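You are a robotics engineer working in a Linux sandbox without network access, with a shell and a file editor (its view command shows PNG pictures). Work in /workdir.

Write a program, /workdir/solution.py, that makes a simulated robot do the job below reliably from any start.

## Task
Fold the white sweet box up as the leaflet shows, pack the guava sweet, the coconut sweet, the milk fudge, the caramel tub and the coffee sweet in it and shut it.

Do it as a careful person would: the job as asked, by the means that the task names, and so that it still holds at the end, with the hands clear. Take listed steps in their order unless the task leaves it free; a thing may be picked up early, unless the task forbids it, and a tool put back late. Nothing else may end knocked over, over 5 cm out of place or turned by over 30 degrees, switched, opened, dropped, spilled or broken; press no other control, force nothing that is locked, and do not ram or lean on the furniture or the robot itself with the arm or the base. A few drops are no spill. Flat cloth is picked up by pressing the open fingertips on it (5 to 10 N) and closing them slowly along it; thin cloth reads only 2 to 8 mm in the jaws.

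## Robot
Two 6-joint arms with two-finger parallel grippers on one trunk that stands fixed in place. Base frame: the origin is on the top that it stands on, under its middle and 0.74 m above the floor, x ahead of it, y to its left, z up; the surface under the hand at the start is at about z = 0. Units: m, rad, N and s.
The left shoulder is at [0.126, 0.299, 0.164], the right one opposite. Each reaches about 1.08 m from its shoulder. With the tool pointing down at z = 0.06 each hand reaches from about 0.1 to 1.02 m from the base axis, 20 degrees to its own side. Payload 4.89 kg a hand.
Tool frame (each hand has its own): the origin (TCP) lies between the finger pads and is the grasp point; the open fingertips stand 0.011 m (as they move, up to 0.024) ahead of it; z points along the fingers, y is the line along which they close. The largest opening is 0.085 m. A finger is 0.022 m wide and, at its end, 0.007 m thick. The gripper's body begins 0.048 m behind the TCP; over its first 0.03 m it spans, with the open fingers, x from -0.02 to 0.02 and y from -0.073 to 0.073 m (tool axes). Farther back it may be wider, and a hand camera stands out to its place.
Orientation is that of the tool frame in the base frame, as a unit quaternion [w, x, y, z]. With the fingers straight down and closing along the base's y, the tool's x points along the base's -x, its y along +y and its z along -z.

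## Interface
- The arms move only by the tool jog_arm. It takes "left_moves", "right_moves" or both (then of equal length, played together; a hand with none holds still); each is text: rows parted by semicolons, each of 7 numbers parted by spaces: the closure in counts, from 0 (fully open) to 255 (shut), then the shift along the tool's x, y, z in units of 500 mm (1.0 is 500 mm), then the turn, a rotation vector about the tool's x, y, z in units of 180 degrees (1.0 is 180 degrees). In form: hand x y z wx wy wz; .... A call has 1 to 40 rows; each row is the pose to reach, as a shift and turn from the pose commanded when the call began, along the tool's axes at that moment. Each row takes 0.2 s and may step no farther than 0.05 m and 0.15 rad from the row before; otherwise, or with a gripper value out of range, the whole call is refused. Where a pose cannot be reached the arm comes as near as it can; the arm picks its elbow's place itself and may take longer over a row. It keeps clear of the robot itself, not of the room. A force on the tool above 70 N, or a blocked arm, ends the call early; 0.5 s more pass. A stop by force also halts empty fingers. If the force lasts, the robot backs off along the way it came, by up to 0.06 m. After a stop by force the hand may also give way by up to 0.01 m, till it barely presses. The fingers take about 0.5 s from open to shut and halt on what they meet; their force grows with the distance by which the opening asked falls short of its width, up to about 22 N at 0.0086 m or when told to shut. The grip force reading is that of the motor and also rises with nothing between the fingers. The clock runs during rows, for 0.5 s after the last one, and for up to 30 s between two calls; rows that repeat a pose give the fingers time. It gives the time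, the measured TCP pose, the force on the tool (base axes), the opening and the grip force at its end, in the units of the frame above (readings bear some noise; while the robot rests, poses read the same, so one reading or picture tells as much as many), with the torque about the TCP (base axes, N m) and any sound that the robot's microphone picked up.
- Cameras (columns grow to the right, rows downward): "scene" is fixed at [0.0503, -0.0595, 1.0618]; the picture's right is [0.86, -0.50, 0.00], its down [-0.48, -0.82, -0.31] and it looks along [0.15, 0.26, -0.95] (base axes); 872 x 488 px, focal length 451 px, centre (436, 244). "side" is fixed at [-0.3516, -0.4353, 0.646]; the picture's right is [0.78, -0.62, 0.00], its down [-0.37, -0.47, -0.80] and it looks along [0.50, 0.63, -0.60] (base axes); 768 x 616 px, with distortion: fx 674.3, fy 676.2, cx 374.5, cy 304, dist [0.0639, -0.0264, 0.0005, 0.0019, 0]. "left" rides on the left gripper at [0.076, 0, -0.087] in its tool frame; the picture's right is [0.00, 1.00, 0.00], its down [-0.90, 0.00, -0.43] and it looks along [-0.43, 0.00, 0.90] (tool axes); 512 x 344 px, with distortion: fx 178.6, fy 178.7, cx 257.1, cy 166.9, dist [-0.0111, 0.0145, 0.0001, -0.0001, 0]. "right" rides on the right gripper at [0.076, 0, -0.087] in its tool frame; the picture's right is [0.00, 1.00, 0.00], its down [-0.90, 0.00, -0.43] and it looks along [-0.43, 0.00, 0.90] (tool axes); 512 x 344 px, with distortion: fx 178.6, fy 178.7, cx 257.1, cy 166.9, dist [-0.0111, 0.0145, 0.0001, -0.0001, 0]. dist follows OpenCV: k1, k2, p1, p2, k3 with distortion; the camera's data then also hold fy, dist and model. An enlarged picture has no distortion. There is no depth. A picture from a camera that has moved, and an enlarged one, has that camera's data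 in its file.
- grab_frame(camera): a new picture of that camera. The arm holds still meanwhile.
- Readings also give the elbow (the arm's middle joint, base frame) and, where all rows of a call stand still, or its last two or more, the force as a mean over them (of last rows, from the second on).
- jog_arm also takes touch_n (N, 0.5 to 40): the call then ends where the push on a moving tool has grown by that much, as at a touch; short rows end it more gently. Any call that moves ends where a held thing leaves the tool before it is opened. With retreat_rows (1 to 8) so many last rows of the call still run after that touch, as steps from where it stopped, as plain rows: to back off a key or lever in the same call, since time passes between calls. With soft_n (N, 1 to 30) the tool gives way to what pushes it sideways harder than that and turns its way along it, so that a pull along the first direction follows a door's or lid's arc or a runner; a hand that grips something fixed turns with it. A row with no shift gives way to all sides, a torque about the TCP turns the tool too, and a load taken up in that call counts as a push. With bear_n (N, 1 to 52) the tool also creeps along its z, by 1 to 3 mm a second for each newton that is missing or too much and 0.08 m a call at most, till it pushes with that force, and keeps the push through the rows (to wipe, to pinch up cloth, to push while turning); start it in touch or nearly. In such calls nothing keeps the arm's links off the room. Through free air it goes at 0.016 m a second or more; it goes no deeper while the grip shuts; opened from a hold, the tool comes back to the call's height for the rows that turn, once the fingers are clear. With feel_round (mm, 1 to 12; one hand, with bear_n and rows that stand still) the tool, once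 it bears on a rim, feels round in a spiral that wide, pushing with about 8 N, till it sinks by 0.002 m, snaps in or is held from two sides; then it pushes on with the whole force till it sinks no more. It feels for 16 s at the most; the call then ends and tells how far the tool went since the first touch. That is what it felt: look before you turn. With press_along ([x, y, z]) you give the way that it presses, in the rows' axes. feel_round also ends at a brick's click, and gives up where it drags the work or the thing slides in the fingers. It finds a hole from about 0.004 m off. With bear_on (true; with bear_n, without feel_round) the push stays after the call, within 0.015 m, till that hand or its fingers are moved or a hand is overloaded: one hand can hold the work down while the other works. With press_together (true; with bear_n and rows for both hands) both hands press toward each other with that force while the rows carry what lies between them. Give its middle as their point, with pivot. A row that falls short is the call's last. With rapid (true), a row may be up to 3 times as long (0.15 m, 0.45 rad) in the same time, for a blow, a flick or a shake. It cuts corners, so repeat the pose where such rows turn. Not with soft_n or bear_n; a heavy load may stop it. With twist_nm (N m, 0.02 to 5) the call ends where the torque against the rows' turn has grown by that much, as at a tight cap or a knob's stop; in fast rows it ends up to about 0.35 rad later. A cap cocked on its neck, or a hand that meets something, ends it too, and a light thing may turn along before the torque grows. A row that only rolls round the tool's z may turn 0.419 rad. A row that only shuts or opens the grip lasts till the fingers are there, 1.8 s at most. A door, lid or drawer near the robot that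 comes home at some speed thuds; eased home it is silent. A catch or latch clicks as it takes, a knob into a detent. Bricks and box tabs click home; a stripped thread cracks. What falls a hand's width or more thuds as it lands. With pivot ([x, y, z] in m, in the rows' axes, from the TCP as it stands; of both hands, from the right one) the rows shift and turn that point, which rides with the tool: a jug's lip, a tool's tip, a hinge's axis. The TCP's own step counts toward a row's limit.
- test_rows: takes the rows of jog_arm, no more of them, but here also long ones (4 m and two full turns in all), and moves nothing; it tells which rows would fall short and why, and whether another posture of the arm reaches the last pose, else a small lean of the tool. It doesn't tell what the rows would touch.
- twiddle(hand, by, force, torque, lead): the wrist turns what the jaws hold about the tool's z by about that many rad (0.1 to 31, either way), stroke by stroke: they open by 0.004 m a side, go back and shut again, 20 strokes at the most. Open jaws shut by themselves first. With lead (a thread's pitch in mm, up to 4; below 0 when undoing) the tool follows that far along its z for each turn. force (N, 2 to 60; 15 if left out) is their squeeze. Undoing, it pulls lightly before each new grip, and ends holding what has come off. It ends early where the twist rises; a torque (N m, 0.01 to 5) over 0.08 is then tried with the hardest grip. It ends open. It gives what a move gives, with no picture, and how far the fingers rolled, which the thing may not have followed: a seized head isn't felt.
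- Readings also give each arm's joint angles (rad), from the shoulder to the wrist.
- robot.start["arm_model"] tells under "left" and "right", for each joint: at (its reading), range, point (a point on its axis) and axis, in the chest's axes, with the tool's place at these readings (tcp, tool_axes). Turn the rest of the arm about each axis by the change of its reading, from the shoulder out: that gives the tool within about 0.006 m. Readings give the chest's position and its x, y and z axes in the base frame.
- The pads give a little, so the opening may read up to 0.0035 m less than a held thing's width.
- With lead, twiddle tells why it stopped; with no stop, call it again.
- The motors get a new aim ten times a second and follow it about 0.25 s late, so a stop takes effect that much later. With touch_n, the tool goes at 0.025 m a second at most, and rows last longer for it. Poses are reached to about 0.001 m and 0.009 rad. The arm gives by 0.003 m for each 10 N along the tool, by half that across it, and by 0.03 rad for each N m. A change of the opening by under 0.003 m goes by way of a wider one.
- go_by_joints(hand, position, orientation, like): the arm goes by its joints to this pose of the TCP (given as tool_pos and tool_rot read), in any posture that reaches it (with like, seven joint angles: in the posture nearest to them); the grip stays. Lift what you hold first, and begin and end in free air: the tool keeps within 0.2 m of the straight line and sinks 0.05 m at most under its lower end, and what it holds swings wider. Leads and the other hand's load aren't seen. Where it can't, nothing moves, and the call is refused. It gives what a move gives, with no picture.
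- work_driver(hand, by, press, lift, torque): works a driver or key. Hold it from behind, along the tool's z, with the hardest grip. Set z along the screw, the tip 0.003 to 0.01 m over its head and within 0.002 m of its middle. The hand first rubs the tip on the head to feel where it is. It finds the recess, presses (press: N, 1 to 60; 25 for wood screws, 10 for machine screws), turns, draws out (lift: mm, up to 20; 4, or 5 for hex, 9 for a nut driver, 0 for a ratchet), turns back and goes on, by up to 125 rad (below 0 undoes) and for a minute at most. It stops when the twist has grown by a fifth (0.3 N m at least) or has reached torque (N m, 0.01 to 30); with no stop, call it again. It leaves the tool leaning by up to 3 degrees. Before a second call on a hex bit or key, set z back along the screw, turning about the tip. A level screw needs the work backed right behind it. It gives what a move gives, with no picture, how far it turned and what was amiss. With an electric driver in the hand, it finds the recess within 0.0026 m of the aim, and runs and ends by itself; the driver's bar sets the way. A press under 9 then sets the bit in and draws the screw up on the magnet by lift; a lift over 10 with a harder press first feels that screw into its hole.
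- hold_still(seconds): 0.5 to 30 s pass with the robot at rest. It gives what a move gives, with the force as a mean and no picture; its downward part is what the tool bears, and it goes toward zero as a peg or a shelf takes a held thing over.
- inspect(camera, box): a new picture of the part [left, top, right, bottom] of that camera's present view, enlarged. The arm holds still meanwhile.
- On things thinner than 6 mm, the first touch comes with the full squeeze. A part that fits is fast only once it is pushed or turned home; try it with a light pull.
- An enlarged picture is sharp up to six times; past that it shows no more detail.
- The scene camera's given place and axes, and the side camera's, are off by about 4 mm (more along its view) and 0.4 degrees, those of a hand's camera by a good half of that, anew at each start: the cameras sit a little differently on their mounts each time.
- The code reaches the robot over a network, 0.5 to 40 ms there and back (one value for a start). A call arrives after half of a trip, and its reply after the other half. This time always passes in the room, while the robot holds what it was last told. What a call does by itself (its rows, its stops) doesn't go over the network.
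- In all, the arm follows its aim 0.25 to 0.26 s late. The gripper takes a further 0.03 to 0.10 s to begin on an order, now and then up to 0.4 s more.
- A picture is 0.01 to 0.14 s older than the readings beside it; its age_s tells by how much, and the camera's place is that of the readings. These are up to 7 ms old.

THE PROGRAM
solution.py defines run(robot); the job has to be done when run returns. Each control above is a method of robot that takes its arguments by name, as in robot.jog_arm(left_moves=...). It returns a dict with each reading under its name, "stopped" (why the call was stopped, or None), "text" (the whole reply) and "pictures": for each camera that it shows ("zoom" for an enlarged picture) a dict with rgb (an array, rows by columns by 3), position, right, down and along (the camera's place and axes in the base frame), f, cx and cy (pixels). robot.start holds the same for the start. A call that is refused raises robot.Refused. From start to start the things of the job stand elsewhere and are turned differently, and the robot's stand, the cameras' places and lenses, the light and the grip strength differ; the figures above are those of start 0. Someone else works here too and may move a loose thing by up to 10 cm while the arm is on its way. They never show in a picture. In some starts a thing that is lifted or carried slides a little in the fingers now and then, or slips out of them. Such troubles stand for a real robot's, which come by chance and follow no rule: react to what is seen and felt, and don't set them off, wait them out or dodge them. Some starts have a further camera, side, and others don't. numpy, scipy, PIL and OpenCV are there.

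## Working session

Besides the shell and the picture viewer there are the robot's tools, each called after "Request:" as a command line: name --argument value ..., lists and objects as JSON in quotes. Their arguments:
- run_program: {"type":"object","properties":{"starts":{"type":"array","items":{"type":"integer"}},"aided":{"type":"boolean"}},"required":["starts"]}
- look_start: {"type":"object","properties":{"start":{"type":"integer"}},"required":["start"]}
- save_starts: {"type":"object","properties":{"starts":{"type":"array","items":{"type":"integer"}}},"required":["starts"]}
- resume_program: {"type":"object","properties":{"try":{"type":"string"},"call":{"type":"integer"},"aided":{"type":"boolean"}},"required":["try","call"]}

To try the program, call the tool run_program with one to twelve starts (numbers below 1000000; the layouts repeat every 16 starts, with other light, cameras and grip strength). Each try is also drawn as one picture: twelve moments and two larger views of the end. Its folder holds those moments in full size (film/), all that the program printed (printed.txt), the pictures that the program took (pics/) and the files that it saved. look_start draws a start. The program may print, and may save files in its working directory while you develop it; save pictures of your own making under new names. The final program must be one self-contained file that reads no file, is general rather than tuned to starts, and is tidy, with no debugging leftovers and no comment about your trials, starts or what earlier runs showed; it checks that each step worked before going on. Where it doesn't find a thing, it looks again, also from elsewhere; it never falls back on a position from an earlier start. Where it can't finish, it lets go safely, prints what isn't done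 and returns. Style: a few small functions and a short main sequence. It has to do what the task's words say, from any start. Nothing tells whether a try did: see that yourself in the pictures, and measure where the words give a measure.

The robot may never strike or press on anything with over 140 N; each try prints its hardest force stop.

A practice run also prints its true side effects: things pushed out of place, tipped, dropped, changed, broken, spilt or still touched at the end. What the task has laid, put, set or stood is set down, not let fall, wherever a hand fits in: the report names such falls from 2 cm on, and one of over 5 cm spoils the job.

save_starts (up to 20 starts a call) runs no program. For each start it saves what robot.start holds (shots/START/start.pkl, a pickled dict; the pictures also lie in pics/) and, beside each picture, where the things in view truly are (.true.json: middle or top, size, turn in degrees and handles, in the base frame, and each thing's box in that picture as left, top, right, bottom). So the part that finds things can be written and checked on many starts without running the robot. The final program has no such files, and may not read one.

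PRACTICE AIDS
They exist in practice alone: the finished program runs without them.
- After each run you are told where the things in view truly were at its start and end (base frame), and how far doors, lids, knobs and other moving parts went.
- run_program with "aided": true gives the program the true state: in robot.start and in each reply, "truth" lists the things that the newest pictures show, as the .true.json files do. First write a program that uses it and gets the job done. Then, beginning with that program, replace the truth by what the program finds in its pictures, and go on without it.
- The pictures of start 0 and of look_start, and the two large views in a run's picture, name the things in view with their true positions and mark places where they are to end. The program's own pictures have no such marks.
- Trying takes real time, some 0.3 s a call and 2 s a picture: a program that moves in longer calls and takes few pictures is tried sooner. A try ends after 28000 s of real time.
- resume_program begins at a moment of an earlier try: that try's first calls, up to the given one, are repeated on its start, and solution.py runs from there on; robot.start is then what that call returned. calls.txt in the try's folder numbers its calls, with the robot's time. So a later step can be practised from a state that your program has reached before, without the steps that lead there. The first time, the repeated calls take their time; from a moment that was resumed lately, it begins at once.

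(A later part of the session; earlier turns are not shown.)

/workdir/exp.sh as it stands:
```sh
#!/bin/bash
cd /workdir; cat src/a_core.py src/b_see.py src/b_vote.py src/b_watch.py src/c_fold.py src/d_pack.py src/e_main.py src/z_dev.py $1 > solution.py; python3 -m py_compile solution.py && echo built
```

```bash
cd /workdir; cat src/z_dev.py; ./exp.sh
```

```text
def log(*a):
    with open('log.txt', 'a') as f: print(*a, file=f)
def truth_line(r, m=False):
    out = []
    for t in r.get('truth') or []:
        n = t['name']
        if n == 'white sweet box': out.append(f"BOX {[round(v*1000*k) for v, k in zip(t['centre'], (1, -1 if m else 1, 1))]} {((-t['yaw'] if m else t['yaw'] - 180) + 135) % 360 - 135:.0f} t{t['tilt']}")
        elif 'now' in t and abs(t['now']) > 0.7: out.append(f"{''.join(w[0] for w in n[16:].split())}={t['now']:.0f}")
    return '; '.join(out[:1] + sorted(out[1:]))
def thing(r, n): return next((t for t in r.get('truth') or [] if t['name'] == n), None)
def extra(r):
    keys = ('time', 'left_', 'right_', 'chest', 'left joints', 'right joints', 'head')
    return ' | '.join(l for l in r['text'].split('\n') if l and not l.startswith(keys) and 'stops so far' not in l)
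def say(arms, tag, h):
    L = arms.now
    log(f"[{L['time']:.1f}] {tag} {h[0]}: p={np.round(arms.pose(h)[0]*1000).astype(int).tolist()} F={np.round(arms.force(h),1).tolist()} w={arms.gap(h):.1f} || {truth_line(L, arms.flip[1] < 0)}".replace(', ', ','))
def keep(arms, **more):
    import json
    r = arms.now
    if extra(r) and not more: log(f"   [{r['time']:.1f}] !", extra(r)[:170])
    d = {k: v for k, v in r.items() if k not in ('pictures', 'text')}
    d.update(flip=arms.flip, goal=arms.goal, aim=arms.aim, same={h: arms.aim[h] is arms.goal[h] for h in HANDS}, **more)
    with open('states.txt', 'a') as f: print(json.dumps(d, default=lambda a: np.asarray(a).tolist()), file=f)
RESUME = {}
def restore(arms):
    import glob, json
    L = arms.now
    if L['time'] <= 0: return
    for f in sorted(glob.glob('/workdir/runs/*/states.txt'))[::-1]:
        m = [r for r in map(json.loads, open(f)) if 'aim' in r and 'time' in r and abs(r['time'] - L['time']) < 0.3 and all(np.abs(np.array(r[h + '_tool_pos']) - L[h + '_tool_pos']).max() < 5e-4 for h in HANDS)]
        m = [r for r in m if 'step' in r] or m
        if m:
            m = m[-1]; un = lambda v: (np.array(v[0]), np.array(v[1]), v[2])
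            if m.get('flip', [1, 1])[1] < 0: arms.mirror()
            arms.goal = {h: un(v) for h, v in m['goal'].items()}
            arms.aim = {h: arms.goal[h] if m['same'][h] else un(v) for h, v in m['aim'].items()}
            RESUME.update(m); log('restored', f, m.get('step')); return
    log('NOT restored')
FIT = [0, 0, 0]; KNOWN = {}
def dump(eyes):
    return dict(box=eyes.box and eyes.box.place, board=eyes.board and eyes.board.place, angles=list(eyes.angles.values()), casts=eyes.casts, mounts=eyes.mounts)
def undump(eyes, d):
    eyes.box, eyes.board = Frame(*d['box']), Frame(*d['board']); eyes.angles = dict(zip(PANELS, d['angles']))
    eyes.casts = {k: np.array(v) for k, v in d['casts'].items()}; eyes.mounts = {k: np.array(v) for k, v in d['mounts'].items()}
def mark(arms, eyes, step):
    log(f"[{arms.now['time']:.1f}] STEP {step}"); keep(arms, step=step, eyes=dump(eyes))
def skipped(arms, eyes, index):
    if RESUME:
        if index < int(RESUME['step']): return True
        undump(eyes, RESUME['eyes']); RESUME.clear()
    mark(arms, eyes, index); return False
def snapped(arms, camera, angles, reply=None):
    import sys
    f = sys._getframe(2); names = []
    while f and f.f_code.co_name != 'run': names.append(f.f_code.co_name); f = f.f_back
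    for t in (reply or {}).get('truth') or []: KNOWN[t['name']] = t
    KNOWN['tag'] = '/'.join(n for n in names[::-1] if n not in ('find_box', '<listcomp>'))
    keep(arms, tag=KNOWN['tag'], cam=camera, angles=list(angles.values()), truth=(reply or {}).get('truth'))
def fitted(arms, state):
    t = KNOWN.get('white sweet box'); e = ''
    if t and state is not None:
        e = state[:3] - [*(np.array(t['centre']) * arms.flip * 1000)[:2], t['yaw'] - 180 if arms.flip[1] > 0 else -t['yaw']]; e[2] = (e[2] + 180) % 360 - 180; e = f'err {e.round(1).tolist()}'
    log(f"[{arms.now['time']:.1f}] see {KNOWN.get('tag')} {None if state is None else state[:3].round().astype(int).tolist()} d{FIT[0]:.1f} q{FIT[1]:.2f} n{FIT[2]} {e}".replace(', ', ','))
def spotted(arms, name, how, seen, score):
    t = KNOWN.get(name); e = f"err {(seen.place[:2] - (np.array(t['centre']) * arms.flip * 1000)[:2]).round(1).tolist()} z{t['centre'][2]} t{t.get('tilt')}" if t else ''
    log(f"[{arms.now['time']:.1f}] spot {name[:4]} {how} {seen.place.round().astype(int).tolist()} s{score:.2f} {e}".replace(', ', ','))
DROPS = {}
def dropped(arms, grip, place):
    todo = DROPS.get(grip.name[:4])
    if not todo or place.x > 200: return
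    x = todo.pop(0)
    rows = rows_through(arms.aim[RIGHT], [grip.at(place, 75)], 0.04, 0.13)
    k = int(np.argmin([abs(r[0][0] * 1000 - x[0]) for r in rows]))
    if x[1] == 'still':
        a, b = arms.aim[RIGHT], grip.at(place, 75); f = np.clip((x[0] / 1000 - a[0][0]) / (b[0][0] - a[0][0]), 0, 1)
        p = (a[0] + f * (b[0] - a[0]), rows[k][1], 255)
        arms.go(RIGHT, p, STAY); arms.go(RIGHT, opened(p, grip.width + 8), STAY, STAY)
    else:
        arms.go(RIGHT, *rows[:k], *[opened(r, grip.width + 8) for r in rows[k:]])
    arms.wait(1); t = thing(arms.robot.grab_frame(camera=arms.real[RIGHT]), grip.name); keep(arms, tag='drop', cam=arms.real[RIGHT], angles=[], truth=[])
    log('DROPPED', grip.name, x, t and (t['centre'], t['yaw'], t.get('tilt')))
built
```

Request:
run_program --starts '[305,322,29,202]' --aided true

```text
start 305: the program ran to its end; ended at 705 s after 441 calls; force stops 1, the hardest at 70 N; side effects: none; picture: runs/084_start305/film.png
truly, at the start (base frame, m): white sweet box middle [0.097, 0.189, 0.002], turned 177.0 degrees; guava sweet middle [0.315, 0.298, 0.018], turned -89.0 degrees; white sweet box inside top [0.097, 0.188, 0.003], turned 177.0 degrees; coconut sweet middle [0.311, 0.208, 0.018], turned -93.0 degrees; milk fudge middle [0.307, 0.118, 0.018], turned -99.0 degrees; caramel tub middle [0.302, 0.028, 0.018], turned -93.0 degrees; coffee sweet middle [0.298, -0.062, 0.018], turned -90.0 degrees; sweet box leaflet middle [0.509, 0.083, 0.133], turned -88.0 degrees; yellow face cloth middle [0.356, 0.613, 0.02], its own corners [[0.258, 0.627, 0.003], [0.335, 0.556, 0.003], [0.529, 0.632, 0.003], [0.325, 0.723, 0.005]], 34% lying open; sweets board middle [0.307, 0.118, 0.005],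 turned -93.0 degrees
truly, at the end (base frame, m): white sweet box middle [0.081, 0.192, 0.002], turned 90.0 degrees; guava sweet middle [0.111, 0.219, 0.012], turned -92.0 degrees; white sweet box inside top [0.08, 0.192, 0.003], turned 90.0 degrees; coconut sweet middle [0.05, 0.243, 0.012], turned -93.0 degrees; milk fudge middle [0.049, 0.192, 0.012], turned -91.0 degrees; caramel tub middle [0.047, 0.14, 0.012], turned -92.0 degrees; coffee sweet middle [0.107, 0.161, 0.012], turned -90.0 degrees; white sweet box wall top middle [0.162, 0.192, 0.051], turned to 88.5 degrees (shut 90.0, open 0.0); white sweet box lid flap middle [0.154, 0.192, 0.03], turned to 87.1 degrees (shut 90.0, open 0.0); white sweet box front wall middle [0.166, 0.192, 0.026], turned to 89.4 degrees (shut 90.0, open 0.0); white sweet box inner wall middle [0.159, 0.192, 0.027], turned to 90.6 degrees (shut 90.0, open 0.0); white sweet box back wall middle [-0.004, 0.192, 0.026], turned to 87.5 degrees (shut 90.0, open 0.0); white sweet box right front ear middle [0.162, 0.253, 0.025], turned to 89.6 degrees (shut 90.0, open 0.0); white sweet box left front ear middle [0.162, 0.13, 0.026], turned to 89.6 degrees (shut 90.0, open 0.0); white sweet box lid middle [0.074, 0.192, 0.05], turned to 92.6 degrees (shut 90.0, open 0.0); white sweet box right back ear middle [0.0, 0.255, 0.025], turned to 89.5 degrees (shut 90.0, open 0.0)
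truly, parts that move: white sweet box left lid wing turns from 90 (shut) to 0 (open) degrees: 0 at the start, 0 to 172 on the way, 101.6 at the end; white sweet box lid flap turns from 90 (shut) to 0 (open) degrees: 0 at the start, -37.9 to 101.4 on the way, 87.1 at the end; white sweet box lid turns from 90 (shut) to 0 (open) degrees: 0 at the start, -1.7 to 92.6 on the way, 92.6 at the end; white sweet box left back ear turns from 90 (shut) to 0 (open) degrees: 0 at the start, -78.9 to 172 on the way, 89.5 at the end; white sweet box left side turns from 90 (shut) to 0 (open) degrees: 0 at the start, 0 to 161.1 on the way, 90.4 at the end; white sweet box left front ear turns from 90 (shut) to 0 (open) degrees: -0 at the start, -78.9 to 172 on the way, 89.6 at the end; white sweet box front wall turns from 90 (shut) to 0 (open) degrees: -0 at the start, -0.1 to 90.6 on the way, 89.4 at the end; white sweet box back wall turns from 90 (shut) to 0 (open) degrees: -0 at the start, -1.2 to 90.6 on the way, 87.5 at the end
Trying again: stopped in row 2 (right hand): the force on the tool passed its limit at 70 N (the readings are from after the stop); the commanded pose is now the measured one.
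The box is folded, packed and shut.

start 322: the program ran to its end; ended at 672 s after 407 calls; force stops 0; side effects: none; picture: runs/084_start322/film.png
truly, at the start (base frame, m): white sweet box middle [0.011, 0.196, 0.002], turned 162.0 degrees; guava sweet middle [0.248, 0.346, 0.018], turned -84.0 degrees; white sweet box inside top [0.011, 0.194, 0.003], turned 162.0 degrees; coconut sweet middle [0.251, 0.256, 0.018], turned -88.0 degrees; milk fudge middle [0.254, 0.166, 0.018], turned -94.0 degrees; caramel tub middle [0.257, 0.076, 0.018], turned -88.0 degrees; coffee sweet middle [0.259, -0.014, 0.018], turned -85.0 degrees; sweet box leaflet middle [0.437, 0.12, 0.133], turned -93.0 degrees; yellow face cloth middle [0.306, 0.663, 0.02], its own corners [[0.208, 0.677, 0.003], [0.285, 0.605, 0.003], [0.479, 0.682, 0.003], [0.275, 0.773, 0.005]], 34% lying open; sweets board middle [0.254, 0.166, 0.005], turned -88.0 degrees
truly, at the end (base frame, m): white sweet box middle [0.085, 0.196, 0.002], turned 90.0 degrees; guava sweet middle [0.114, 0.224, 0.012], turned -93.0 degrees; white sweet box inside top [0.083, 0.196, 0.003], turned 90.0 degrees; coconut sweet middle [0.053, 0.246, 0.012], turned -88.0 degrees; milk fudge middle [0.051, 0.195, 0.012], turned -89.0 degrees; caramel tub middle [0.051, 0.144, 0.012], turned -87.0 degrees; coffee sweet middle [0.111, 0.166, 0.012], turned -90.0 degrees; white sweet box wall top middle [0.166, 0.196, 0.051], turned to 87.9 degrees (shut 90.0, open 0.0); white sweet box front wall middle [0.169, 0.196, 0.026], turned to 89.4 degrees (shut 90.0, open 0.0); white sweet box lid flap middle [0.158, 0.196, 0.028], turned to 86.4 degrees (shut 90.0, open 0.0); white sweet box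 inner wall middle [0.162, 0.196, 0.027], turned to 91.2 degrees (shut 90.0, open 0.0); white sweet box right front ear middle [0.165, 0.259, 0.026], turned to 89.6 degrees (shut 90.0, open 0.0); white sweet box back wall middle [0.0, 0.196, 0.026], turned to 87.5 degrees (shut 90.0, open 0.0); white sweet box left front ear middle [0.166, 0.134, 0.026], turned to 89.6 degrees (shut 90.0, open 0.0); white sweet box lid middle [0.078, 0.196, 0.049], turned to 93.3 degrees (shut 90.0, open 0.0); white sweet box right back ear middle [0.004, 0.259, 0.026], turned to 89.4 degrees (shut 90.0, open 0.0)
truly, parts that move: white sweet box left lid wing turns from 90 (shut) to 0 (open) degrees: 0 at the start, 0 to 172 on the way, 101.5 at the end; white sweet box left back ear turns from 90 (shut) to 0 (open) degrees: 0 at the start, -78.9 to 172 on the way, 89.4 at the end; white sweet box left front ear turns from 90 (shut) to 0 (open) degrees: -0 at the start, -78.9 to 172 on the way, 89.6 at the end; white sweet box left side turns from 90 (shut) to 0 (open) degrees: 0 at the start, 0 to 161.3 on the way, 90.1 at the end; white sweet box front wall turns from 90 (shut) to 0 (open) degrees: -0 at the start, -0 to 90.6 on the way, 89.4 at the end; white sweet box wall top turns from 90 (shut) to 0 (open) degrees: -0 at the start, -0 to 97.7 on the way, 87.9 at the end; white sweet box inner wall turns from 90 (shut) to 0 (open) degrees: -0 at the start, -0 to 109.1 on the way, 91.2 at the end; white sweet box back wall turns from 90 (shut) to 0 (open) degrees: -0 at the start, -0.3 to 90.5 on the way, 87.5 at the end
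The box is folded, packed and shut.

start 29: the program ran to its end; ended at 682 s after 421 calls; force stops 0; side effects: none; picture: runs/084_start29/film.png
truly, at the start (base frame, m): white sweet box middle [0.032, 0.201, 0.002], turned 156.0 degrees; guava sweet middle [0.243, 0.108, 0.018], turned 90.0 degrees; white sweet box inside top [0.031, 0.199, 0.003], turned 156.0 degrees; coconut sweet middle [0.249, 0.198, 0.018], turned 86.0 degrees; milk fudge middle [0.255, 0.288, 0.018], turned 80.0 degrees; caramel tub middle [0.261, 0.378, 0.018], turned 86.0 degrees; coffee sweet middle [0.267, 0.468, 0.018], turned 89.0 degrees; sweet box leaflet middle [0.444, 0.213, 0.133], turned -87.0 degrees; yellow face cloth middle [0.306, 0.663, 0.02], its own corners [[0.208, 0.677, 0.003], [0.285, 0.605, 0.003], [0.479, 0.682, 0.003], [0.275, 0.773, 0.005]], 34% lying open; sweets board middle [0.255, 0.288, 0.005], turned 86.0 degrees; white sweet box left side middle [0.138, 0.153, 0.002], turned to 0.0 degrees (shut 90.0, open 0.0); white sweet box left front ear middle [0.183, 0.253, 0.002], turned to -0.0 degrees (shut 90.0, open 0.0)
truly, at the end (base frame, m): white sweet box middle [0.092, 0.194, 0.002], turned 91.0 degrees; guava sweet middle [0.124, 0.225, 0.012], turned 88.0 degrees; white sweet box inside top [0.091, 0.194, 0.003], turned 91.0 degrees; coconut sweet middle [0.061, 0.246, 0.012], turned 87.0 degrees; milk fudge middle [0.061, 0.192, 0.012], turned 91.0 degrees; caramel tub middle [0.057, 0.141, 0.012], turned 89.0 degrees; coffee sweet middle [0.12, 0.164, 0.012], turned 90.0 degrees; white sweet box wall top middle [0.173, 0.196, 0.051], turned to 87.1 degrees (shut 90.0, open 0.0); white sweet box lid flap middle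 [0.165, 0.195, 0.031], turned to 87.3 degrees (shut 90.0, open 0.0); white sweet box front wall middle [0.177, 0.196, 0.026], turned to 89.4 degrees (shut 90.0, open 0.0); white sweet box inner wall middle [0.169, 0.196, 0.027], turned to 92.0 degrees (shut 90.0, open 0.0); white sweet box right front ear middle [0.172, 0.258, 0.026], turned to 89.6 degrees (shut 90.0, open 0.0); white sweet box back wall middle [0.007, 0.193, 0.026], turned to 87.4 degrees (shut 90.0, open 0.0); white sweet box left front ear middle [0.174, 0.133, 0.026], turned to 89.6 degrees (shut 90.0, open 0.0); white sweet box lid middle [0.085, 0.194, 0.051], turned to 92.3 degrees (shut 90.0, open 0.0); white sweet box left back ear middle [0.012, 0.129, 0.026], turned to 89.4 degrees (shut 90.0, open 0.0)
truly, parts that move: white sweet box left side turns from 90 (shut) to 0 (open) degrees: 0 at the start, 0 to 161.3 on the way, 90.2 at the end; white sweet box left front ear turns from 90 (shut) to 0 (open) degrees: -0 at the start, -78.9 to 172 on the way, 89.6 at the end; white sweet box left lid wing turns from 90 (shut) to 0 (open) degrees: 0 at the start, 0 to 172 on the way, 101.7 at the end; white sweet box left back ear turns from 90 (shut) to 0 (open) degrees: 0 at the start, -78.9 to 172 on the way, 89.4 at the end; white sweet box front wall turns from 90 (shut) to 0 (open) degrees: -0 at the start, -0 to 90.6 on the way, 89.4 at the end; white sweet box wall top turns from 90 (shut) to 0 (open) degrees: -0 at the start, -0 to 97.8 on the way, 87.1 at the end; white sweet box inner wall turns from 90 (shut) to 0 (open) degrees: -0 at the start, -0 to 109.3 on the way, 92 at the end; white sweet box back wall turns from 90 (shut) to 0 (open) degrees: -0 at the start, -0.8 to 90.6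 on the way, 87.4 at the end
Trying again: the coffee sweet has slipped out.
The box is folded, packed and shut.

start 202: the program ran to its end; ended at 923 s after 629 calls; force stops 0; side effects: none; picture: runs/084_start202/film.png
truly, at the start (base frame, m): white sweet box middle [0.114, 0.175, 0.002], turned 179.0 degrees; guava sweet middle [0.315, 0.35, 0.018], turned -86.0 degrees; white sweet box inside top [0.114, 0.173, 0.003], turned 179.0 degrees; coconut sweet middle [0.315, 0.26, 0.018], turned -90.0 degrees; milk fudge middle [0.315, 0.17, 0.018], turned -96.0 degrees; caramel tub middle [0.315, 0.08, 0.018], turned -90.0 degrees; coffee sweet middle [0.315, -0.01, 0.018], turned -87.0 degrees; sweet box leaflet middle [0.511, 0.136, 0.133], turned -93.0 degrees; yellow face cloth middle [0.356, 0.663, 0.02], its own corners [[0.258, 0.677, 0.003], [0.335, 0.605, 0.003], [0.529, 0.682, 0.003], [0.325, 0.773, 0.005]], 34% lying open; sweets board middle [0.315, 0.17, 0.005], turned -90.0 degrees; white sweet box left back ear middle [0.228, 0.065, 0.002], turned to 0.0 degrees (shut 90.0, open 0.0); white sweet box left lid wing middle [0.217, -0.042, 0.002], turned to 0.0 degrees (shut 90.0, open 0.0); white sweet box left side middle [0.23, 0.173, 0.002], turned to 0.0 degrees (shut 90.0, open 0.0)
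truly, at the end (base frame, m): white sweet box middle [0.079, 0.197, 0.002], turned 90.0 degrees; guava sweet middle [0.109, 0.233, 0.012], turned -91.0 degrees; white sweet box inside top [0.078, 0.197, 0.003], turned 90.0 degrees; coconut sweet middle [0.047, 0.247, 0.012], turned -90.0 degrees; milk fudge middle [0.047, 0.196, 0.012], turned -90.0 degrees; caramel tub middle [0.047, 0.145, 0.012], turned -90.0 degrees; coffee sweet middle [0.106, 0.189, 0.03], turned -1.0 degrees; white sweet box lid flap middle [-0.165, 0.196, 0.15], turned to 55.1 degrees (shut 90.0, open 0.0); white sweet box lid middle [-0.106, 0.196, 0.08], turned to 4.8 degrees (shut 90.0, open 0.0); white sweet box right lid wing middle [-0.097, 0.279, 0.096], turned to 102.0 degrees (shut 90.0, open 0.0); white sweet box left lid wing middle [-0.097, 0.113, 0.096], turned to 102.1 degrees (shut 90.0, open 0.0); sweet box leaflet middle [0.511, 0.136, 0.133], turned -93.0 degrees; white sweet box left front ear middle [0.16, 0.135, 0.026], turned to 89.6 degrees (shut 90.0, open 0.0); red sock middle [0.345, -0.303, 0.008], its own corners (two of the hem, then the upper outer ends) [[0.203, -0.271, 0.012], [0.339, -0.369, 0.008], [0.496, -0.291, 0.011], [0.468, -0.242, 0.016]], the middle of its top edge [0.316, -0.299, 0.006], 100% lying open; red sock middle [0.344, -0.299, 0.002], its own corners (two of the hem, then the upper outer ends) [[0.202, -0.267, 0.004], [0.339, -0.366, 0.002], [0.497, -0.288, 0.003], [0.467, -0.236, 0.006]], the middle of its top edge [0.316, -0.295, 0.001], 100% lying open; sweets board middle [0.315, 0.17, 0.005], turned -90.0 degrees
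truly, parts that move: white sweet box left back ear turns from 90 (shut) to 0 (open) degrees: 0 at the start, -78.8 to 172 on the way, 89.9 at the end; white sweet box left lid wing turns from 90 (shut) to 0 (open) degrees: 0 at the start, 0 to 172 on the way, 102.1 at the end; white sweet box left side turns from 90 (shut) to 0 (open) degrees: 0 at the start, 0 to 161 on the way, 90.2 at the end; white sweet box lid flap turns from 90 (shut) to 0 (open) degrees: 0 at the start, -39.2 to 98.6 on the way, 55.1 at the end; white sweet box lid turns from 90 (shut) to 0 (open) degrees: 0 at the start, -1.3 to 6.2 on the way, 4.8 at the end; white sweet box back wall turns from 90 (shut) to 0 (open) degrees: -0 at the start, -1.2 to 86.9 on the way, 34.8 at the end; white sweet box left front ear turns from 90 (shut) to 0 (open) degrees: -0 at the start, -78.9 to 172 on the way, 89.6 at the end; white sweet box front wall turns from 90 (shut) to 0 (open) degrees: -0 at the start, -0 to 90.6 on the way, 89.4 at the end
Trying again: the coffee sweet is not between the fingers.
Trying again: the coffee sweet is not to be seen.
Trying again: the coffee sweet is not to be seen.
Trying again: the coffee sweet is not to be seen.
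Trying again: the coffee sweet is not to be seen.
Trying again: the coffee sweet is not to be seen.
Trying again: the coffee sweet is not to be seen.
Trying again: the coffee sweet is not to be seen.
Trying again: the coffee sweet is not to be seen.
Trying again: the coffee sweet is not to be seen.
Trying again: the coffee sweet is not to be seen.
Trying again: the coffee sweet is not to be seen.
Trying again: the coffee sweet is not to be seen.
Stopped: the coffee sweet does not get into the box. Not done: pack the sweets, shut the box.
```

```bash
cd /workdir; grep -n -E "STEP|RETRY|FAILED|!" runs/084_start305/log.txt | cut -c1-260; echo; grep -n -B6 -A10 "passed its limit" runs/084_start305/log.txt | cut -c1-220 | head -60
```

```text
1:[0.0] STEP 0
3:[8.0] STEP 1
5:[35.8] STEP 2
12:   [68.2] ! stopped in row 2 (right hand): the force on the tool passed its limit at 70 N (the readings are from after the stop); the commanded pose is now the measured one
13:RETRY stopped in row 2 (right hand): the force on the tool passed its limit at 70 N (the readings are from after the stop); the commanded pose is now the measured one
63:[179.7] STEP 3
98:[284.0] STEP 4
116:   [322.7] ! heard: click, click
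121:[330.2] STEP 5
154:   [461.6] ! stopped in row 3 (right hand): the held thing left the tool; the commanded pose is now the measured one
155:[462.5] STEP 6
208:[652.7] STEP 7

6-[40.1] pin r: p=[133,159,29] F=[1.1,-1.7,7.5] w=0.0 || BOX [97,189,2] -3 t0
7-[46.0] see fold_side_walls/bring_blank [28,188,0] d0.3 q1.00 n201 err [-0.7,-0.9,-0.0]
8-[50.7] pin r: p=[67,160,29] F=[6.0,-9.4,29.7] w=0.0 || BOX [28,191,2] 0 t0
9-[52.0] see fold_side_walls/bring_blank/hold [27,190,0] d0.3 q0.99 n127 err [-1.1,-0.5,-0.3]
10-   edge -0.2 r -3.4 f 10.5 z -2.7
11-[65.8] first l: p=[-109,214,49] F=[-8.2,3.0,0.9] w=0.0 || BOX [28,193,1] 0 t0; rs=30
12:   [68.2] ! stopped in row 2 (right hand): the force on the tool passed its limit at 70 N (the readings are from after the stop); the commanded pose is now the measured one
13:RETRY stopped in row 2 (right hand): the force on the tool passed its limit at 70 N (the readings are from after the stop); the commanded pose is now the measured one
14-[72.9] see fold_side_walls/fold_near_wall/fold_side_wall [40,189,-2] d0.3 q0.99 n163 err [-0.9,-1.1,-0.4]
15-[75.8] pin r: p=[79,160,29] F=[5.5,-9.2,30.6] w=0.0 || BOX [41,190,1] -2 t0; rs=8
16-[76.7] see fold_side_walls/fold_near_wall/fold_side_wall/hold [40,189,-2] d0.3 q0.99 n146 err [-1.1,-0.8,-0.4]
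17-   edge 5.1 r -1.5 f 20.2 z -2.7
18-[89.3] first l: p=[-98,217,48] F=[-0.5,0.8,-0.2] w=0.0 || BOX [42,191,1] -2 t0; rs=10
19-[91.7] lever12 3.0 l: p=[-107,217,28] F=[-6.7,-1.2,1.2] w=0.0 || BOX [42,191,1] -3 t0; rs=11
20-[92.6] lever16 3.0 l: p=[-106,217,32] F=[-8.3,-2.4,1.6] w=0.0 || BOX [42,191,1] -3 t0; rs=15
21-[93.5] lever22 3.0 l: p=[-105,217,36] F=[-9.3,-0.7,1.3] w=0.0 || BOX [42,191,1] -3 t0; rs=21
22-[94.5] lever30 3.0 l: p=[-102,217,42] F=[-9.9,2.2,0.4] w=0.0 || BOX [42,191,1] -3 t0; rs=28
23-[95.4] lever40 3.0 l: p=[-97,217,50] F=[-8.8,0.9,1.8] w=0.0 || BOX [42,191,1] -3 t0; rs=39
```

```bash
cd /workdir; awk '/STEP 6/{p=1} p' runs/084_start202/log.txt | grep -n -E "coff|RETRY|beside|down|pinch" | cut -c1-170 | sed 's/||.*//' | head -70
```

```text
3:[439.4] pinch front wall r: p=[108,161,44] F=[0.7,-0.5,-0.2] w=9.7 
10:[469.6] beside 13 0 20 r: p=[315,343,37] F=[-0.1,-0.5,-0.6] w=49.3 
11:[471.8] pinch guava sweet r: p=[315,343,37] F=[-0.2,0.1,0.1] w=35.7 
13:[483.0] down 6.5 r: p=[104,218,31] F=[0.4,0.6,1.5] w=35.7 
19:[503.8] beside 13 0 20 r: p=[314,254,35] F=[-0.6,-0.3,0.0] w=60.2 
20:[505.5] pinch coconut sweet r: p=[314,254,35] F=[-0.8,0.3,-0.1] w=47.3 
22:[516.7] down 6.5 r: p=[47,240,30] F=[-0.1,0.9,0.2] w=47.3 
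28:[538.2] beside 13 0 10 r: p=[313,166,36] F=[-0.1,0.3,0.3] w=57.1 
29:[540.4] pinch milk fudge r: p=[313,166,36] F=[-0.2,0.8,-0.3] w=43.9 
31:[551.6] down 6.5 r: p=[47,190,30] F=[0.9,0.5,0.8] w=43.9 
37:[572.0] beside 13 0 0 r: p=[314,80,34] F=[-0.5,-0.4,0.1] w=60.4 
38:[574.0] pinch caramel tub r: p=[314,80,34] F=[0.1,0.3,0.2] w=47.6 
40:[585.1] down 6.5 r: p=[47,145,28] F=[-0.2,-0.5,2.1] w=47.6 
43:[591.5] spot coff far [314,-8,-88] s1.21 err [-1.4,2.3] z0.018 t0
44:[593.8] spot coff 100 [314,-9,-87] s1.60 err [-1.4,1.0] z0.018 t0
45:[595.8] spot coff 58 [314,-8,-87] s1.70 err [-1.4,1.7] z0.018 t0
46:[606.0] beside 13 0 20 r: p=[314,-18,38] F=[0.3,-1.8,-0.6] w=47.3 
47:[607.9] pinch coffee sweet r: p=[314,-18,39] F=[1.5,-0.1,0.6] w=34.5 
48:[611.2] spot coff held [102,183,-87] s0.71 err [0.8,-15.4] z0.079 t0
49:[616.2] down 16.0 r: p=[105,158,43] F=[0.5,-1.1,3.1] w=34.5 
50:[618.9] spot coff laid [104,181,-90] s1.06 err [-2.2,-4.8] z0.023 t28
52:[622.7] spot coff far [443,-49,-27] s0.06 err [336.9,-235.0] z0.023 t28
53:[624.9] spot coff far [124,201,-160] s0.27 err [18.1,15.2] z0.023 t28
54:[626.6] spot coff far [105,186,-93] s1.03 err [-1.3,0.1] z0.023 t28
55:[628.0] spot coff 100 [104,188,-92] s1.17 err [-1.9,2.1] z0.023 t28
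56:[630.1] spot coff 58 [104,189,-92] s1.13 err [-1.9,2.7] z0.023 t28
57:[642.0] beside 12 90 0 r: p=[104,190,36] F=[-2.3,2.2,11.6] w=69.1 
58:[644.4] pinch coffee sweet r: p=[104,190,45] F=[-0.6,0.9,12.9] w=16.7 
59:RETRY the coffee sweet is not between the fingers
61:[651.9] spot coff far [309,372,0] s0.09 err [202.9,183.3] z0.03 t90
62:[654.2] spot coff far [121,196,-182] s0.24 err [14.6,6.6] z0.03 t90
63:[656.1] spot coff far [108,198,-92] s0.45 err [1.9,8.7] z0.03 t90
64:[658.7] spot coff far [390,42,-93] s0.08 err [284.2,-146.7] z0.03 t90
65:[661.3] spot coff far [403,176,-103] s0.08 err [296.9,-13.3] z0.03 t90
66:[664.1] spot coff edge [170,242,-70] s0.00 err [63.9,53.2] z0.03 t90
67:[664.1] spot coff edge [184,238,-80] s0.00 err [77.9,49.2] z0.03 t90
68:[665.6] spot coff edge [115,200,-113] s0.22 err [9.2,11.3] z0.03 t90
69:[665.6] spot coff edge [113,190,-118] s0.31 err [6.6,0.6] z0.03 t90
70:[668.1] spot coff edge [311,-27,-110] s0.00 err [205.4,-216.0] z0.03 t90
71:[668.1] spot coff edge [320,12,-114] s0.00 err [214.1,-177.4] z0.03 t90
72:RETRY the coffee sweet is not to be seen
74:[674.7] spot coff far [308,361,-182] s0.13 err [202.2,172.0] z0.03 t90
75:[677.0] spot coff far [124,312,-180] s0.23 err [17.6,123.3] z0.03 t90
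76:[678.8] spot coff far [103,198,-73] s0.43 err [-3.1,8.7] z0.03 t90
77:[681.4] spot coff far [379,19,-3] s0.07 err [272.9,-170.0] z0.03 t90
78:[684.0] spot coff far [403,176,-105] s0.09 err [296.9,-13.3] z0.03 t90
79:[687.0] spot coff edge [204,204,-80] s0.00 err [98.2,15.3] z0.03 t90
80:[687.0] spot coff edge [188,238,-103] s0.00 err [82.2,49.3] z0.03 t90
81:[688.5] spot coff edge [114,200,-112] s0.22 err [7.6,10.6] z0.03 t90
82:[688.5] spot coff edge [113,190,-116] s0.30 err [6.9,1.3] z0.03 t90
83:[691.0] spot coff edge [332,18,-112] s0.00 err [226.1,-170.7] z0.03 t90
84:[691.0] spot coff edge [339,0,-81] s0.00 err [232.8,-189.4] z0.03 t90
85:RETRY the coffee sweet is not to be seen
87:[697.6] spot coff far [390,34,-92] s0.11 err [284.2,-155.3] z0.03 t90
88:[699.9] spot coff far [131,313,2] s0.24 err [25.5,123.5] z0.03 t90
89:[701.6] spot coff far [107,198,-92] s0.50 err [1.5,8.7] z0.03 t90
90:[704.2] spot coff far [390,36,-95] s0.08 err [284.2,-153.3] z0.03 t90
91:[706.9] spot coff far [403,176,-105] s0.08 err [296.9,-13.3] z0.03 t90
92:[709.9] spot coff edge [192,300,-90] s0.00 err [86.1,111.5] z0.03 t90
93:[709.9] spot coff edge [198,272,-67] s0.00 err [92.1,83.5] z0.03 t90
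94:[711.4] spot coff edge [115,200,-115] s0.22 err [9.5,10.7] z0.03 t90
95:[711.4] spot coff edge [113,190,-117] s0.31 err [6.8,0.7] z0.03 t90
96:[713.9] spot coff edge [303,-2,-72] s0.00 err [196.8,-190.7] z0.03 t90
97:[713.9] spot coff edge [289,-16,-117] s0.00 err [182.8,-205.4] z0.03 t90
98:RETRY the coffee sweet is not to be seen
100:[720.5] spot coff far [433,179,-107] s0.07 err [326.9,-10.0] z0.03 t90
101:[722.8] spot coff far [122,312,-178] s0.20 err [15.5,123.0] z0.03 t90
102:[724.6] spot coff far [108,198,-92] s0.46 err [2.2,9.0] z0.03 t90
103:[727.3] spot coff far [442,172,-25] s0.08 err [335.6,-16.7] z0.03 t90
104:[730.0] spot coff far [390,26,-92] s0.09 err [284.2,-163.3] z0.03 t90
```

```bash
cd /workdir; cat > /tmp/st.py <<'E'
import json,sys,numpy as np
run,t0,t1=sys.argv[1],float(sys.argv[2]),float(sys.argv[3]); name=sys.argv[4] if len(sys.argv)>4 else 'white sweet box'
for l in open(f'/workdir/runs/{run}/states.txt'):
    r=json.loads(l)
    if 'time' in r and t0<=r['time']<=t1:
        t=[x for x in r.get('truth') or [] if x['name']==name]
        mm=lambda k:(np.array(r[k])*1000).round().astype(int).tolist()
        print(round(r['time'],1),'L',mm('left_tool_pos'),r['left_contact_force'],'R',mm('right_tool_pos'),r['right_contact_force'],round(r['right_grip_width']*1000,1),t and (t[0]['centre'],t[0]['yaw'],t[0].get('tilt')))
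E
python3 /tmp/st.py 084_start305 50 73; echo; python3 /tmp/st.py 084_start202 595 620 'coffee sweet'; grep -h " held " runs/08*/log.txt runs/07*/log.txt 2>/dev/null | awk '{print $3,$6}' | sort | awk '{a[$1]=a[$1]" "substr($2,2)} END{for(k in a) print k,a[k]}'
```

```text
50.7 L [-193, 203, 144] [-0.5, -0.5, 0.4] R [67, 160, 29] [6.0, -9.4, 29.7] 0.0 ([0.028, 0.191, 0.002], 180.0, 0)
52.0 L [-106, 196, 163] [-0.4, 0.3, -0.1] R [67, 160, 29] [6.0, -9.1, 29.1] 0.0 ([0.028, 0.191, 0.002], 180.0, 0)
52.0 L [-106, 196, 163] [-0.4, 0.3, -0.1] R [67, 160, 29] [6.0, -9.1, 29.1] 0.0 ([0.028, 0.191, 0.002], 180.0, 0)
55.6 L [-123, 212, 25] [-0.5, -0.3, 0.1] R [67, 161, 29] [5.3, -8.4, 29.4] 0.0 ([0.028, 0.192, 0.002], 180.0, 0)
56.9 L [-123, 212, 25] [0.8, 0.2, -0.1] R [67, 161, 29] [5.0, -8.5, 29.4] 0.0 ([0.028, 0.192, 0.002], 180.0, 0)
58.2 L [-123, 212, 24] [-0.5, 0.3, -0.3] R [67, 161, 29] [5.1, -7.7, 29.3] 0.0 ([0.028, 0.192, 0.002], 180.0, 0)
59.5 L [-123, 212, 24] [-1.2, 0.6, 0.2] R [67, 161, 29] [5.5, -8.7, 29.0] 0.0 ([0.028, 0.192, 0.002], 180.0, 0)
60.8 L [-123, 212, 24] [-0.3, -0.4, 0.6] R [67, 161, 29] [5.2, -6.9, 28.8] 0.0 ([0.028, 0.192, 0.002], 180.0, 0)
62.4 L [-117, 213, 23] [-5.2, -0.1, -0.1] R [67, 161, 29] [4.0, -7.2, 28.3] 0.0 ([0.028, 0.192, 0.002], 180.0, 0)
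63.5 L [-117, 213, 23] [-10.5, 1.0, 0.2] R [67, 161, 29] [4.8, -7.7, 28.7] 0.0 ([0.028, 0.192, 0.002], 180.0, 0)
65.8 L [-109, 214, 49] [-8.2, 3.0, 0.9] R [67, 161, 29] [5.7, -6.6, 28.8] 0.0 ([0.028, 0.193, 0.001], 180.0, 0)
67.3 L [-121, 214, 27] [-17.8, 2.3, 2.7] R [67, 161, 29] [6.5, -6.0, 28.1] 0.0 ([0.029, 0.193, 0.001], 180.0, 0)
68.2 L [-119, 213, 27] [0.0, -0.4, 1.0] R [68, 161, 29] [1.2, -0.7, 0.6] 0.0 ([0.032, 0.192, 0.002], 179.0, 0)
70.3 L [-114, 194, 109] [0.5, -0.5, -0.3] R [68, 161, 29] [1.0, 1.3, 1.2] 0.0 ([0.041, 0.19, 0.002], 178.0, 0)
71.4 L [-114, 194, 109] [-0.3, -0.1, -0.9] R [68, 160, 115] [-0.1, 0.5, -0.9] 0.0 ([0.041, 0.19, 0.002], 178.0, 0)
72.9 L [-107, 195, 162] [0.1, -0.1, -0.8] R [68, 160, 115] [-0.1, 0.6, 0.1] 0.0 ([0.041, 0.19, 0.002], 178.0, 0)
72.9 L [-107, 195, 162] [0.1, -0.1, -0.8] R [68, 160, 115] [-0.1, 0.6, 0.1] 0.0 ([0.041, 0.19, 0.002], 178.0, 0)

595.8 L [-302, 200, 272] [0.5, 0.0, 0.2] R [315, -16, 79] [0.9, -0.2, -0.4] 60.3 ([0.315, -0.01, 0.018], -87.0, 0)
595.8 L [-302, 200, 272] [0.5, 0.0, 0.2] R [315, -16, 79] [0.9, -0.2, -0.4] 60.3 ([0.315, -0.01, 0.018], -87.0, 0)
597.5 L [-302, 200, 272] [0.5, 0.2, -0.4] R [314, -16, 84] [0.0, 0.0, 0.5] 47.3 ([0.315, -0.01, 0.018], -87.0, 0)
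598.4 L [-302, 200, 272] [-0.8, 0.3, -0.4] R [314, -17, 78] [-0.2, -0.4, 1.4] 47.3 ([0.315, -0.01, 0.018], -87.0, 0)
599.4 L [-302, 200, 272] [0.2, -0.1, 0.6] R [314, -17, 73] [-1.1, 1.1, -0.2] 47.3 ([0.305, 0.019, 0.018], -87.0, 0)
600.3 L [-302, 200, 272] [-0.1, -0.6, -0.8] R [313, -17, 69] [-0.2, -0.7, 0.4] 47.3 ([0.305, 0.019, 0.018], -87.0, 0)
601.2 L [-302, 200, 272] [0.0, 0.4, 0.6] R [313, -16, 63] [0.6, -0.6, 0.4] 47.3 ([0.305, 0.019, 0.018], -87.0, 0)
602.2 L [-302, 200, 272] [-0.9, -0.5, 0.1] R [313, -17, 60] [0.3, 0.2, 0.4] 47.3 ([0.305, 0.019, 0.018], -87.0, 0)
603.1 L [-302, 200, 272] [0.7, 0.6, -0.1] R [313, -17, 54] [0.3, 0.5, -0.2] 47.3 ([0.305, 0.019, 0.018], -87.0, 0)
604.1 L [-302, 200, 272] [0.3, 0.1, 0.2] R [313, -17, 49] [-0.2, 0.0, -0.2] 47.3 ([0.305, 0.019, 0.018], -87.0, 0)
605.0 L [-302, 200, 272] [0.6, 0.3, -0.8] R [315, -18, 44] [-0.8, -0.6, 0.2] 47.3 ([0.305, 0.019, 0.018], -86.0, 0)
606.0 L [-302, 200, 272] [0.6, 0.3, -0.1] R [314, -18, 38] [0.3, -1.8, -0.6] 47.3 ([0.306, 0.019, 0.018], -85.0, 0)
607.9 L [-302, 200, 272] [0.1, 0.7, -0.3] R [314, -18, 39] [1.5, -0.1, 0.6] 34.5 ([0.309, 0.021, 0.018], -81.0, 0)
609.0 L [-302, 200, 272] [0.2, 0.2, -0.3] R [314, -19, 101] [-0.2, 0.8, -0.6] 34.5 ([0.309, 0.02, 0.08], -81.0, 0)
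611.2 L [-302, 200, 272] [0.0, -0.2, -0.1] R [104, 159, 100] [1.0, 0.0, -1.0] 34.5 ([0.101, 0.198, 0.079], -84.0, 0)
611.2 L [-302, 200, 272] [0.0, -0.2, -0.1] R [104, 159, 100] [1.0, 0.0, -1.0] 34.5 ([0.101, 0.198, 0.079], -84.0, 0)
612.3 L [-302, 200, 272] [0.6, -1.0, 0.3] R [105, 159, 85] [0.9, 0.2, -0.6] 34.5 ([0.103, 0.198, 0.064], -84.0, 0)
613.4 L [-302, 200, 272] [-0.2, 0.2, 0.2] R [106, 158, 58] [0.1, -0.1, -0.7] 34.5 ([0.103, 0.197, 0.037], -84.0, 0)
614.3 L [-302, 200, 272] [-0.5, -1.1, -0.3] R [106, 158, 52] [0.6, -0.1, -0.9] 34.5 ([0.103, 0.197, 0.031], -84.0, 0)
615.3 L [-302, 200, 272] [0.4, 0.0, 0.1] R [106, 158, 48] [0.2, -0.4, 2.1] 34.5 ([0.104, 0.197, 0.029], -85.0, 7)
616.2 L [-302, 200, 272] [-0.1, -0.3, -0.5] R [105, 158, 43] [0.5, -1.1, 3.1] 34.5 ([0.104, 0.197, 0.029], -86.0, 18)
618.0 L [-302, 200, 272] [0.4, -0.4, 0.4] R [104, 158, 85] [-0.3, -0.5, 0.0] 41.3 ([0.106, 0.186, 0.023], -93.0, 28)
618.9 L [-302, 200, 272] [0.0, -0.4, -0.1] R [104, 159, 90] [0.1, -0.8, 0.5] 41.3 ([0.106, 0.186, 0.023], -93.0, 28)
618.9 L [-302, 200, 272] [0.0, -0.4, -0.1] R [104, 159, 90] [0.1, -0.8, 0.5] 41.3 ([0.106, 0.186, 0.023], -93.0, 28)
coff  0.71 1.33 1.38 1.41 1.41 1.63
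cara  0.48 1.22 1.64 1.65 1.65 1.66 1.66 1.68 1.68 1.68
stopped  7 7 7 7           
coco  0.62 0.66 0.77 0.83 1.03 1.33 1.39 1.41 1.43 1.43 1.48 1.51
milk  0.73 0.83 1.01 1.52 1.56 1.58 1.59 1.74 1.76 1.86 1.88
guav  0.71 1.37 1.37 1.40 1.40 1.42 1.44 1.45 1.48 1.60
```

```bash
cd /workdir; awk '/STEP 6/{p=1} p' runs/084_start29/log.txt | grep -E "coff|RETRY|!" | cut -c1-170 | sed 's/||.*//' | head -30; for s in 305 322 29 202; do grep -h -E "keep_straight|hold_for_lid" runs/084_start$s/log.txt | sed 's/.*\] see [^ ]* //' | tr '\n' ';' | cut -c1-700; echo; done; ls runs/084_start202/pics | tail -5
```

```text
[574.2] spot coff far [268,467,-92] s0.96 err [1.2,-0.7] z0.018 t0
[576.9] spot coff 100 [268,468,-90] s1.74 err [1.2,0.0] z0.018 t0
[578.8] spot coff 58 [268,468,-90] s1.77 err [1.2,0.0] z0.018 t0
[591.6] pinch coffee sweet r: p=[268,458,38] F=[-0.2,0.0,1.4] w=34.0 
RETRY the coffee sweet has slipped out
[599.1] spot coff far [270,467,-90] s0.81 err [1.2,-0.7] z0.018 t0
[602.0] spot coff 100 [270,469,-92] s1.72 err [1.2,1.3] z0.018 t0
[603.9] spot coff 58 [270,469,-90] s1.74 err [1.2,1.3] z0.018 t0
[615.8] pinch coffee sweet r: p=[270,460,38] F=[1.0,-0.5,1.0] w=34.3 
[619.4] spot coff held [111,167,-90] s1.63 err [0.4,1.3] z0.08 t0
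[629.9] spot coff laid [116,165,-90] s1.75 err [1.1,0.7] z0.012 t0
[33,205,-91] d0.2 q0.91 n274 err [-0.8,1.7,-0.6];[29,210,-93] d0.2 q0.86 n230 err [-1.5,0.6,-0.3];[29,211,-92] d1.4 q0.98 n145 err [0.1,2.0,1.0];[29,212,-93] d1.0 q0.95 n188 err [1.4,0.7,-0.2];None d1.1 q0.78 n121 ;[27,215,-92] d1.3 q0.87 n131 err [-0.9,3.9,0.8];[29,216,-93] d1.3 q0.85 n135 err [1.2,3.2,-0.2];

[-6,204,-90] d0.2 q1.00 n297 err [-0.3,0.3,-0.4];[29,209,-93] d0.2 q0.96 n311 err [-0.4,-0.1,-0.0];[30,208,-93] d0.7 q0.98 n248 err [1.2,-1.0,-0.2];[28,209,-93] d0.9 q0.98 n256 err [-0.8,0.5,0.2];[27,210,-92] d0.9 q0.98 n187 err [-1.0,2.2,0.4];[27,211,-92] d1.1 q0.91 n164 err [-1.6,0.7,-0.0];

[-10,204,-91] d0.2 q0.95 n292 err [1.2,-0.4,0.2];[32,210,-93] d0.2 q0.99 n304 err [1.0,-0.7,-0.0];[33,209,-93] d0.7 q1.00 n246 err [2.5,-1.8,-0.1];[32,210,-93] d0.8 q0.98 n256 err [1.7,-1.1,0.2];[30,211,-92] d0.9 q0.98 n204 err [1.1,-0.6,1.1];[27,212,-93] d1.1 q0.89 n168 err [-1.7,-1.5,-0.2];

[33,203,-91] d0.2 q0.97 n238 err [0.1,-0.5,-1.0];[31,211,-93] d0.3 q0.94 n237 err [0.3,-0.4,-0.4];[30,211,-93] d1.1 q0.99 n198 err [-1.1,-0.0,-0.2];[30,212,-93] d0.8 q1.00 n226 err [-0.7,0.5,0.2];[30,213,-93] d1.0 q0.97 n188 err [-0.4,0.5,0.5];[29,216,-94] d1.0 q0.94 n189 err [-1.5,-0.4,-0.6];

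676_right.png
679_right.json
679_right.png
681_right.json
681_right.png
```

```bash
cd /workdir; grep -H " held " runs/0[5-8]*/log.txt | grep spot | awk '{s=substr($6,2)+0; if (s<1.15) print}' | cut -c1-140; grep -h " held " runs/0[5-8]*/log.txt | grep -c spot; grep -h " held " runs/0[5-8]*/log.txt | grep spot | grep -o "err \[[^]]*\]" | tr -d 'err[]' | awk -F, '{d=sqrt($1*$1+$2*$2); if (d>4) print d}' | sort -n | tr '\n' ' '
```

```text
runs/056_start9/log.txt:[499.4] spot coco held [51,261,-90] s0.64 err [-1.1,14.3] z0.08 t0
runs/056_start9/log.txt:[581.6] spot coff held [112,164,-92] s1.14 err [-0.2,1.1] z0.079 t0
runs/063_start7/log.txt:[482.4] spot coco held [261,263,-90] s0.95 err [-0.3,-1.1] z0.077 t180
runs/063_start7/log.txt:[587.8] spot milk held [253,171,-83] s0.78 err [-2.3,1.0] z0.084 t160
runs/064_start25/log.txt:[487.7] spot coco held [46,249,-90] s0.86 err [0.4,0.8] z0.079 t0
runs/064_start30/log.txt:[495.2] spot coco held [50,250,-90] s0.88 err [-0.3,0.8] z0.079 t0
runs/069_start41/log.txt:[541.7] spot coco held [46,251,-90] s0.83 err [0.1,1.5] z0.08 t0
runs/072_start7/log.txt:[467.8] spot guav held [259,359,-97] s0.71 err [5.7,4.9] z0.084 t50
runs/072_start7/log.txt:[562.6] spot coco held [254,263,-90] s0.62 err [-5.7,0.3] z0.084 t164
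runs/072_start7/log.txt:[595.5] spot coco held [44,255,-90] s0.83 err [-0.5,6.2] z0.079 t180
runs/072_start7/log.txt:[667.1] spot milk held [270,168,-92] s0.83 err [4.9,-3.4] z0.088 t50
runs/072_start7/log.txt:[729.1] spot milk held [249,175,-95] s0.73 err [-4.8,1.9] z0.086 t165
runs/072_start7/log.txt:[762.0] spot milk held [41,200,-88] s1.01 err [-2.8,1.2] z0.08 t179
runs/072_start7/log.txt:[831.6] spot cara held [258,89,-90] s0.48 err [20.2,6.0] z0.092 t50
runs/073_start7/log.txt:[519.0] spot coco held [252,263,-90] s0.66 err [-6.4,0.3] z0.087 t164
runs/073_start7/log.txt:[629.1] spot coco held [264,262,-90] s1.03 err [-2.0,-0.1] z0.075 t122
runs/073_start7/log.txt:[659.0] spot coco held [48,265,-90] s0.77 err [-0.9,6.9] z0.081 t178
runs/084_start202/log.txt:[611.2] spot coff held [102,183,-87] s0.71 err [0.8,-15.4] z0.079 t0
181
4.7 5.16236 5.70789 5.96406 6.22013 6.40703 6.95845 7.51665 14.3422 15.4208 21.0723 
```

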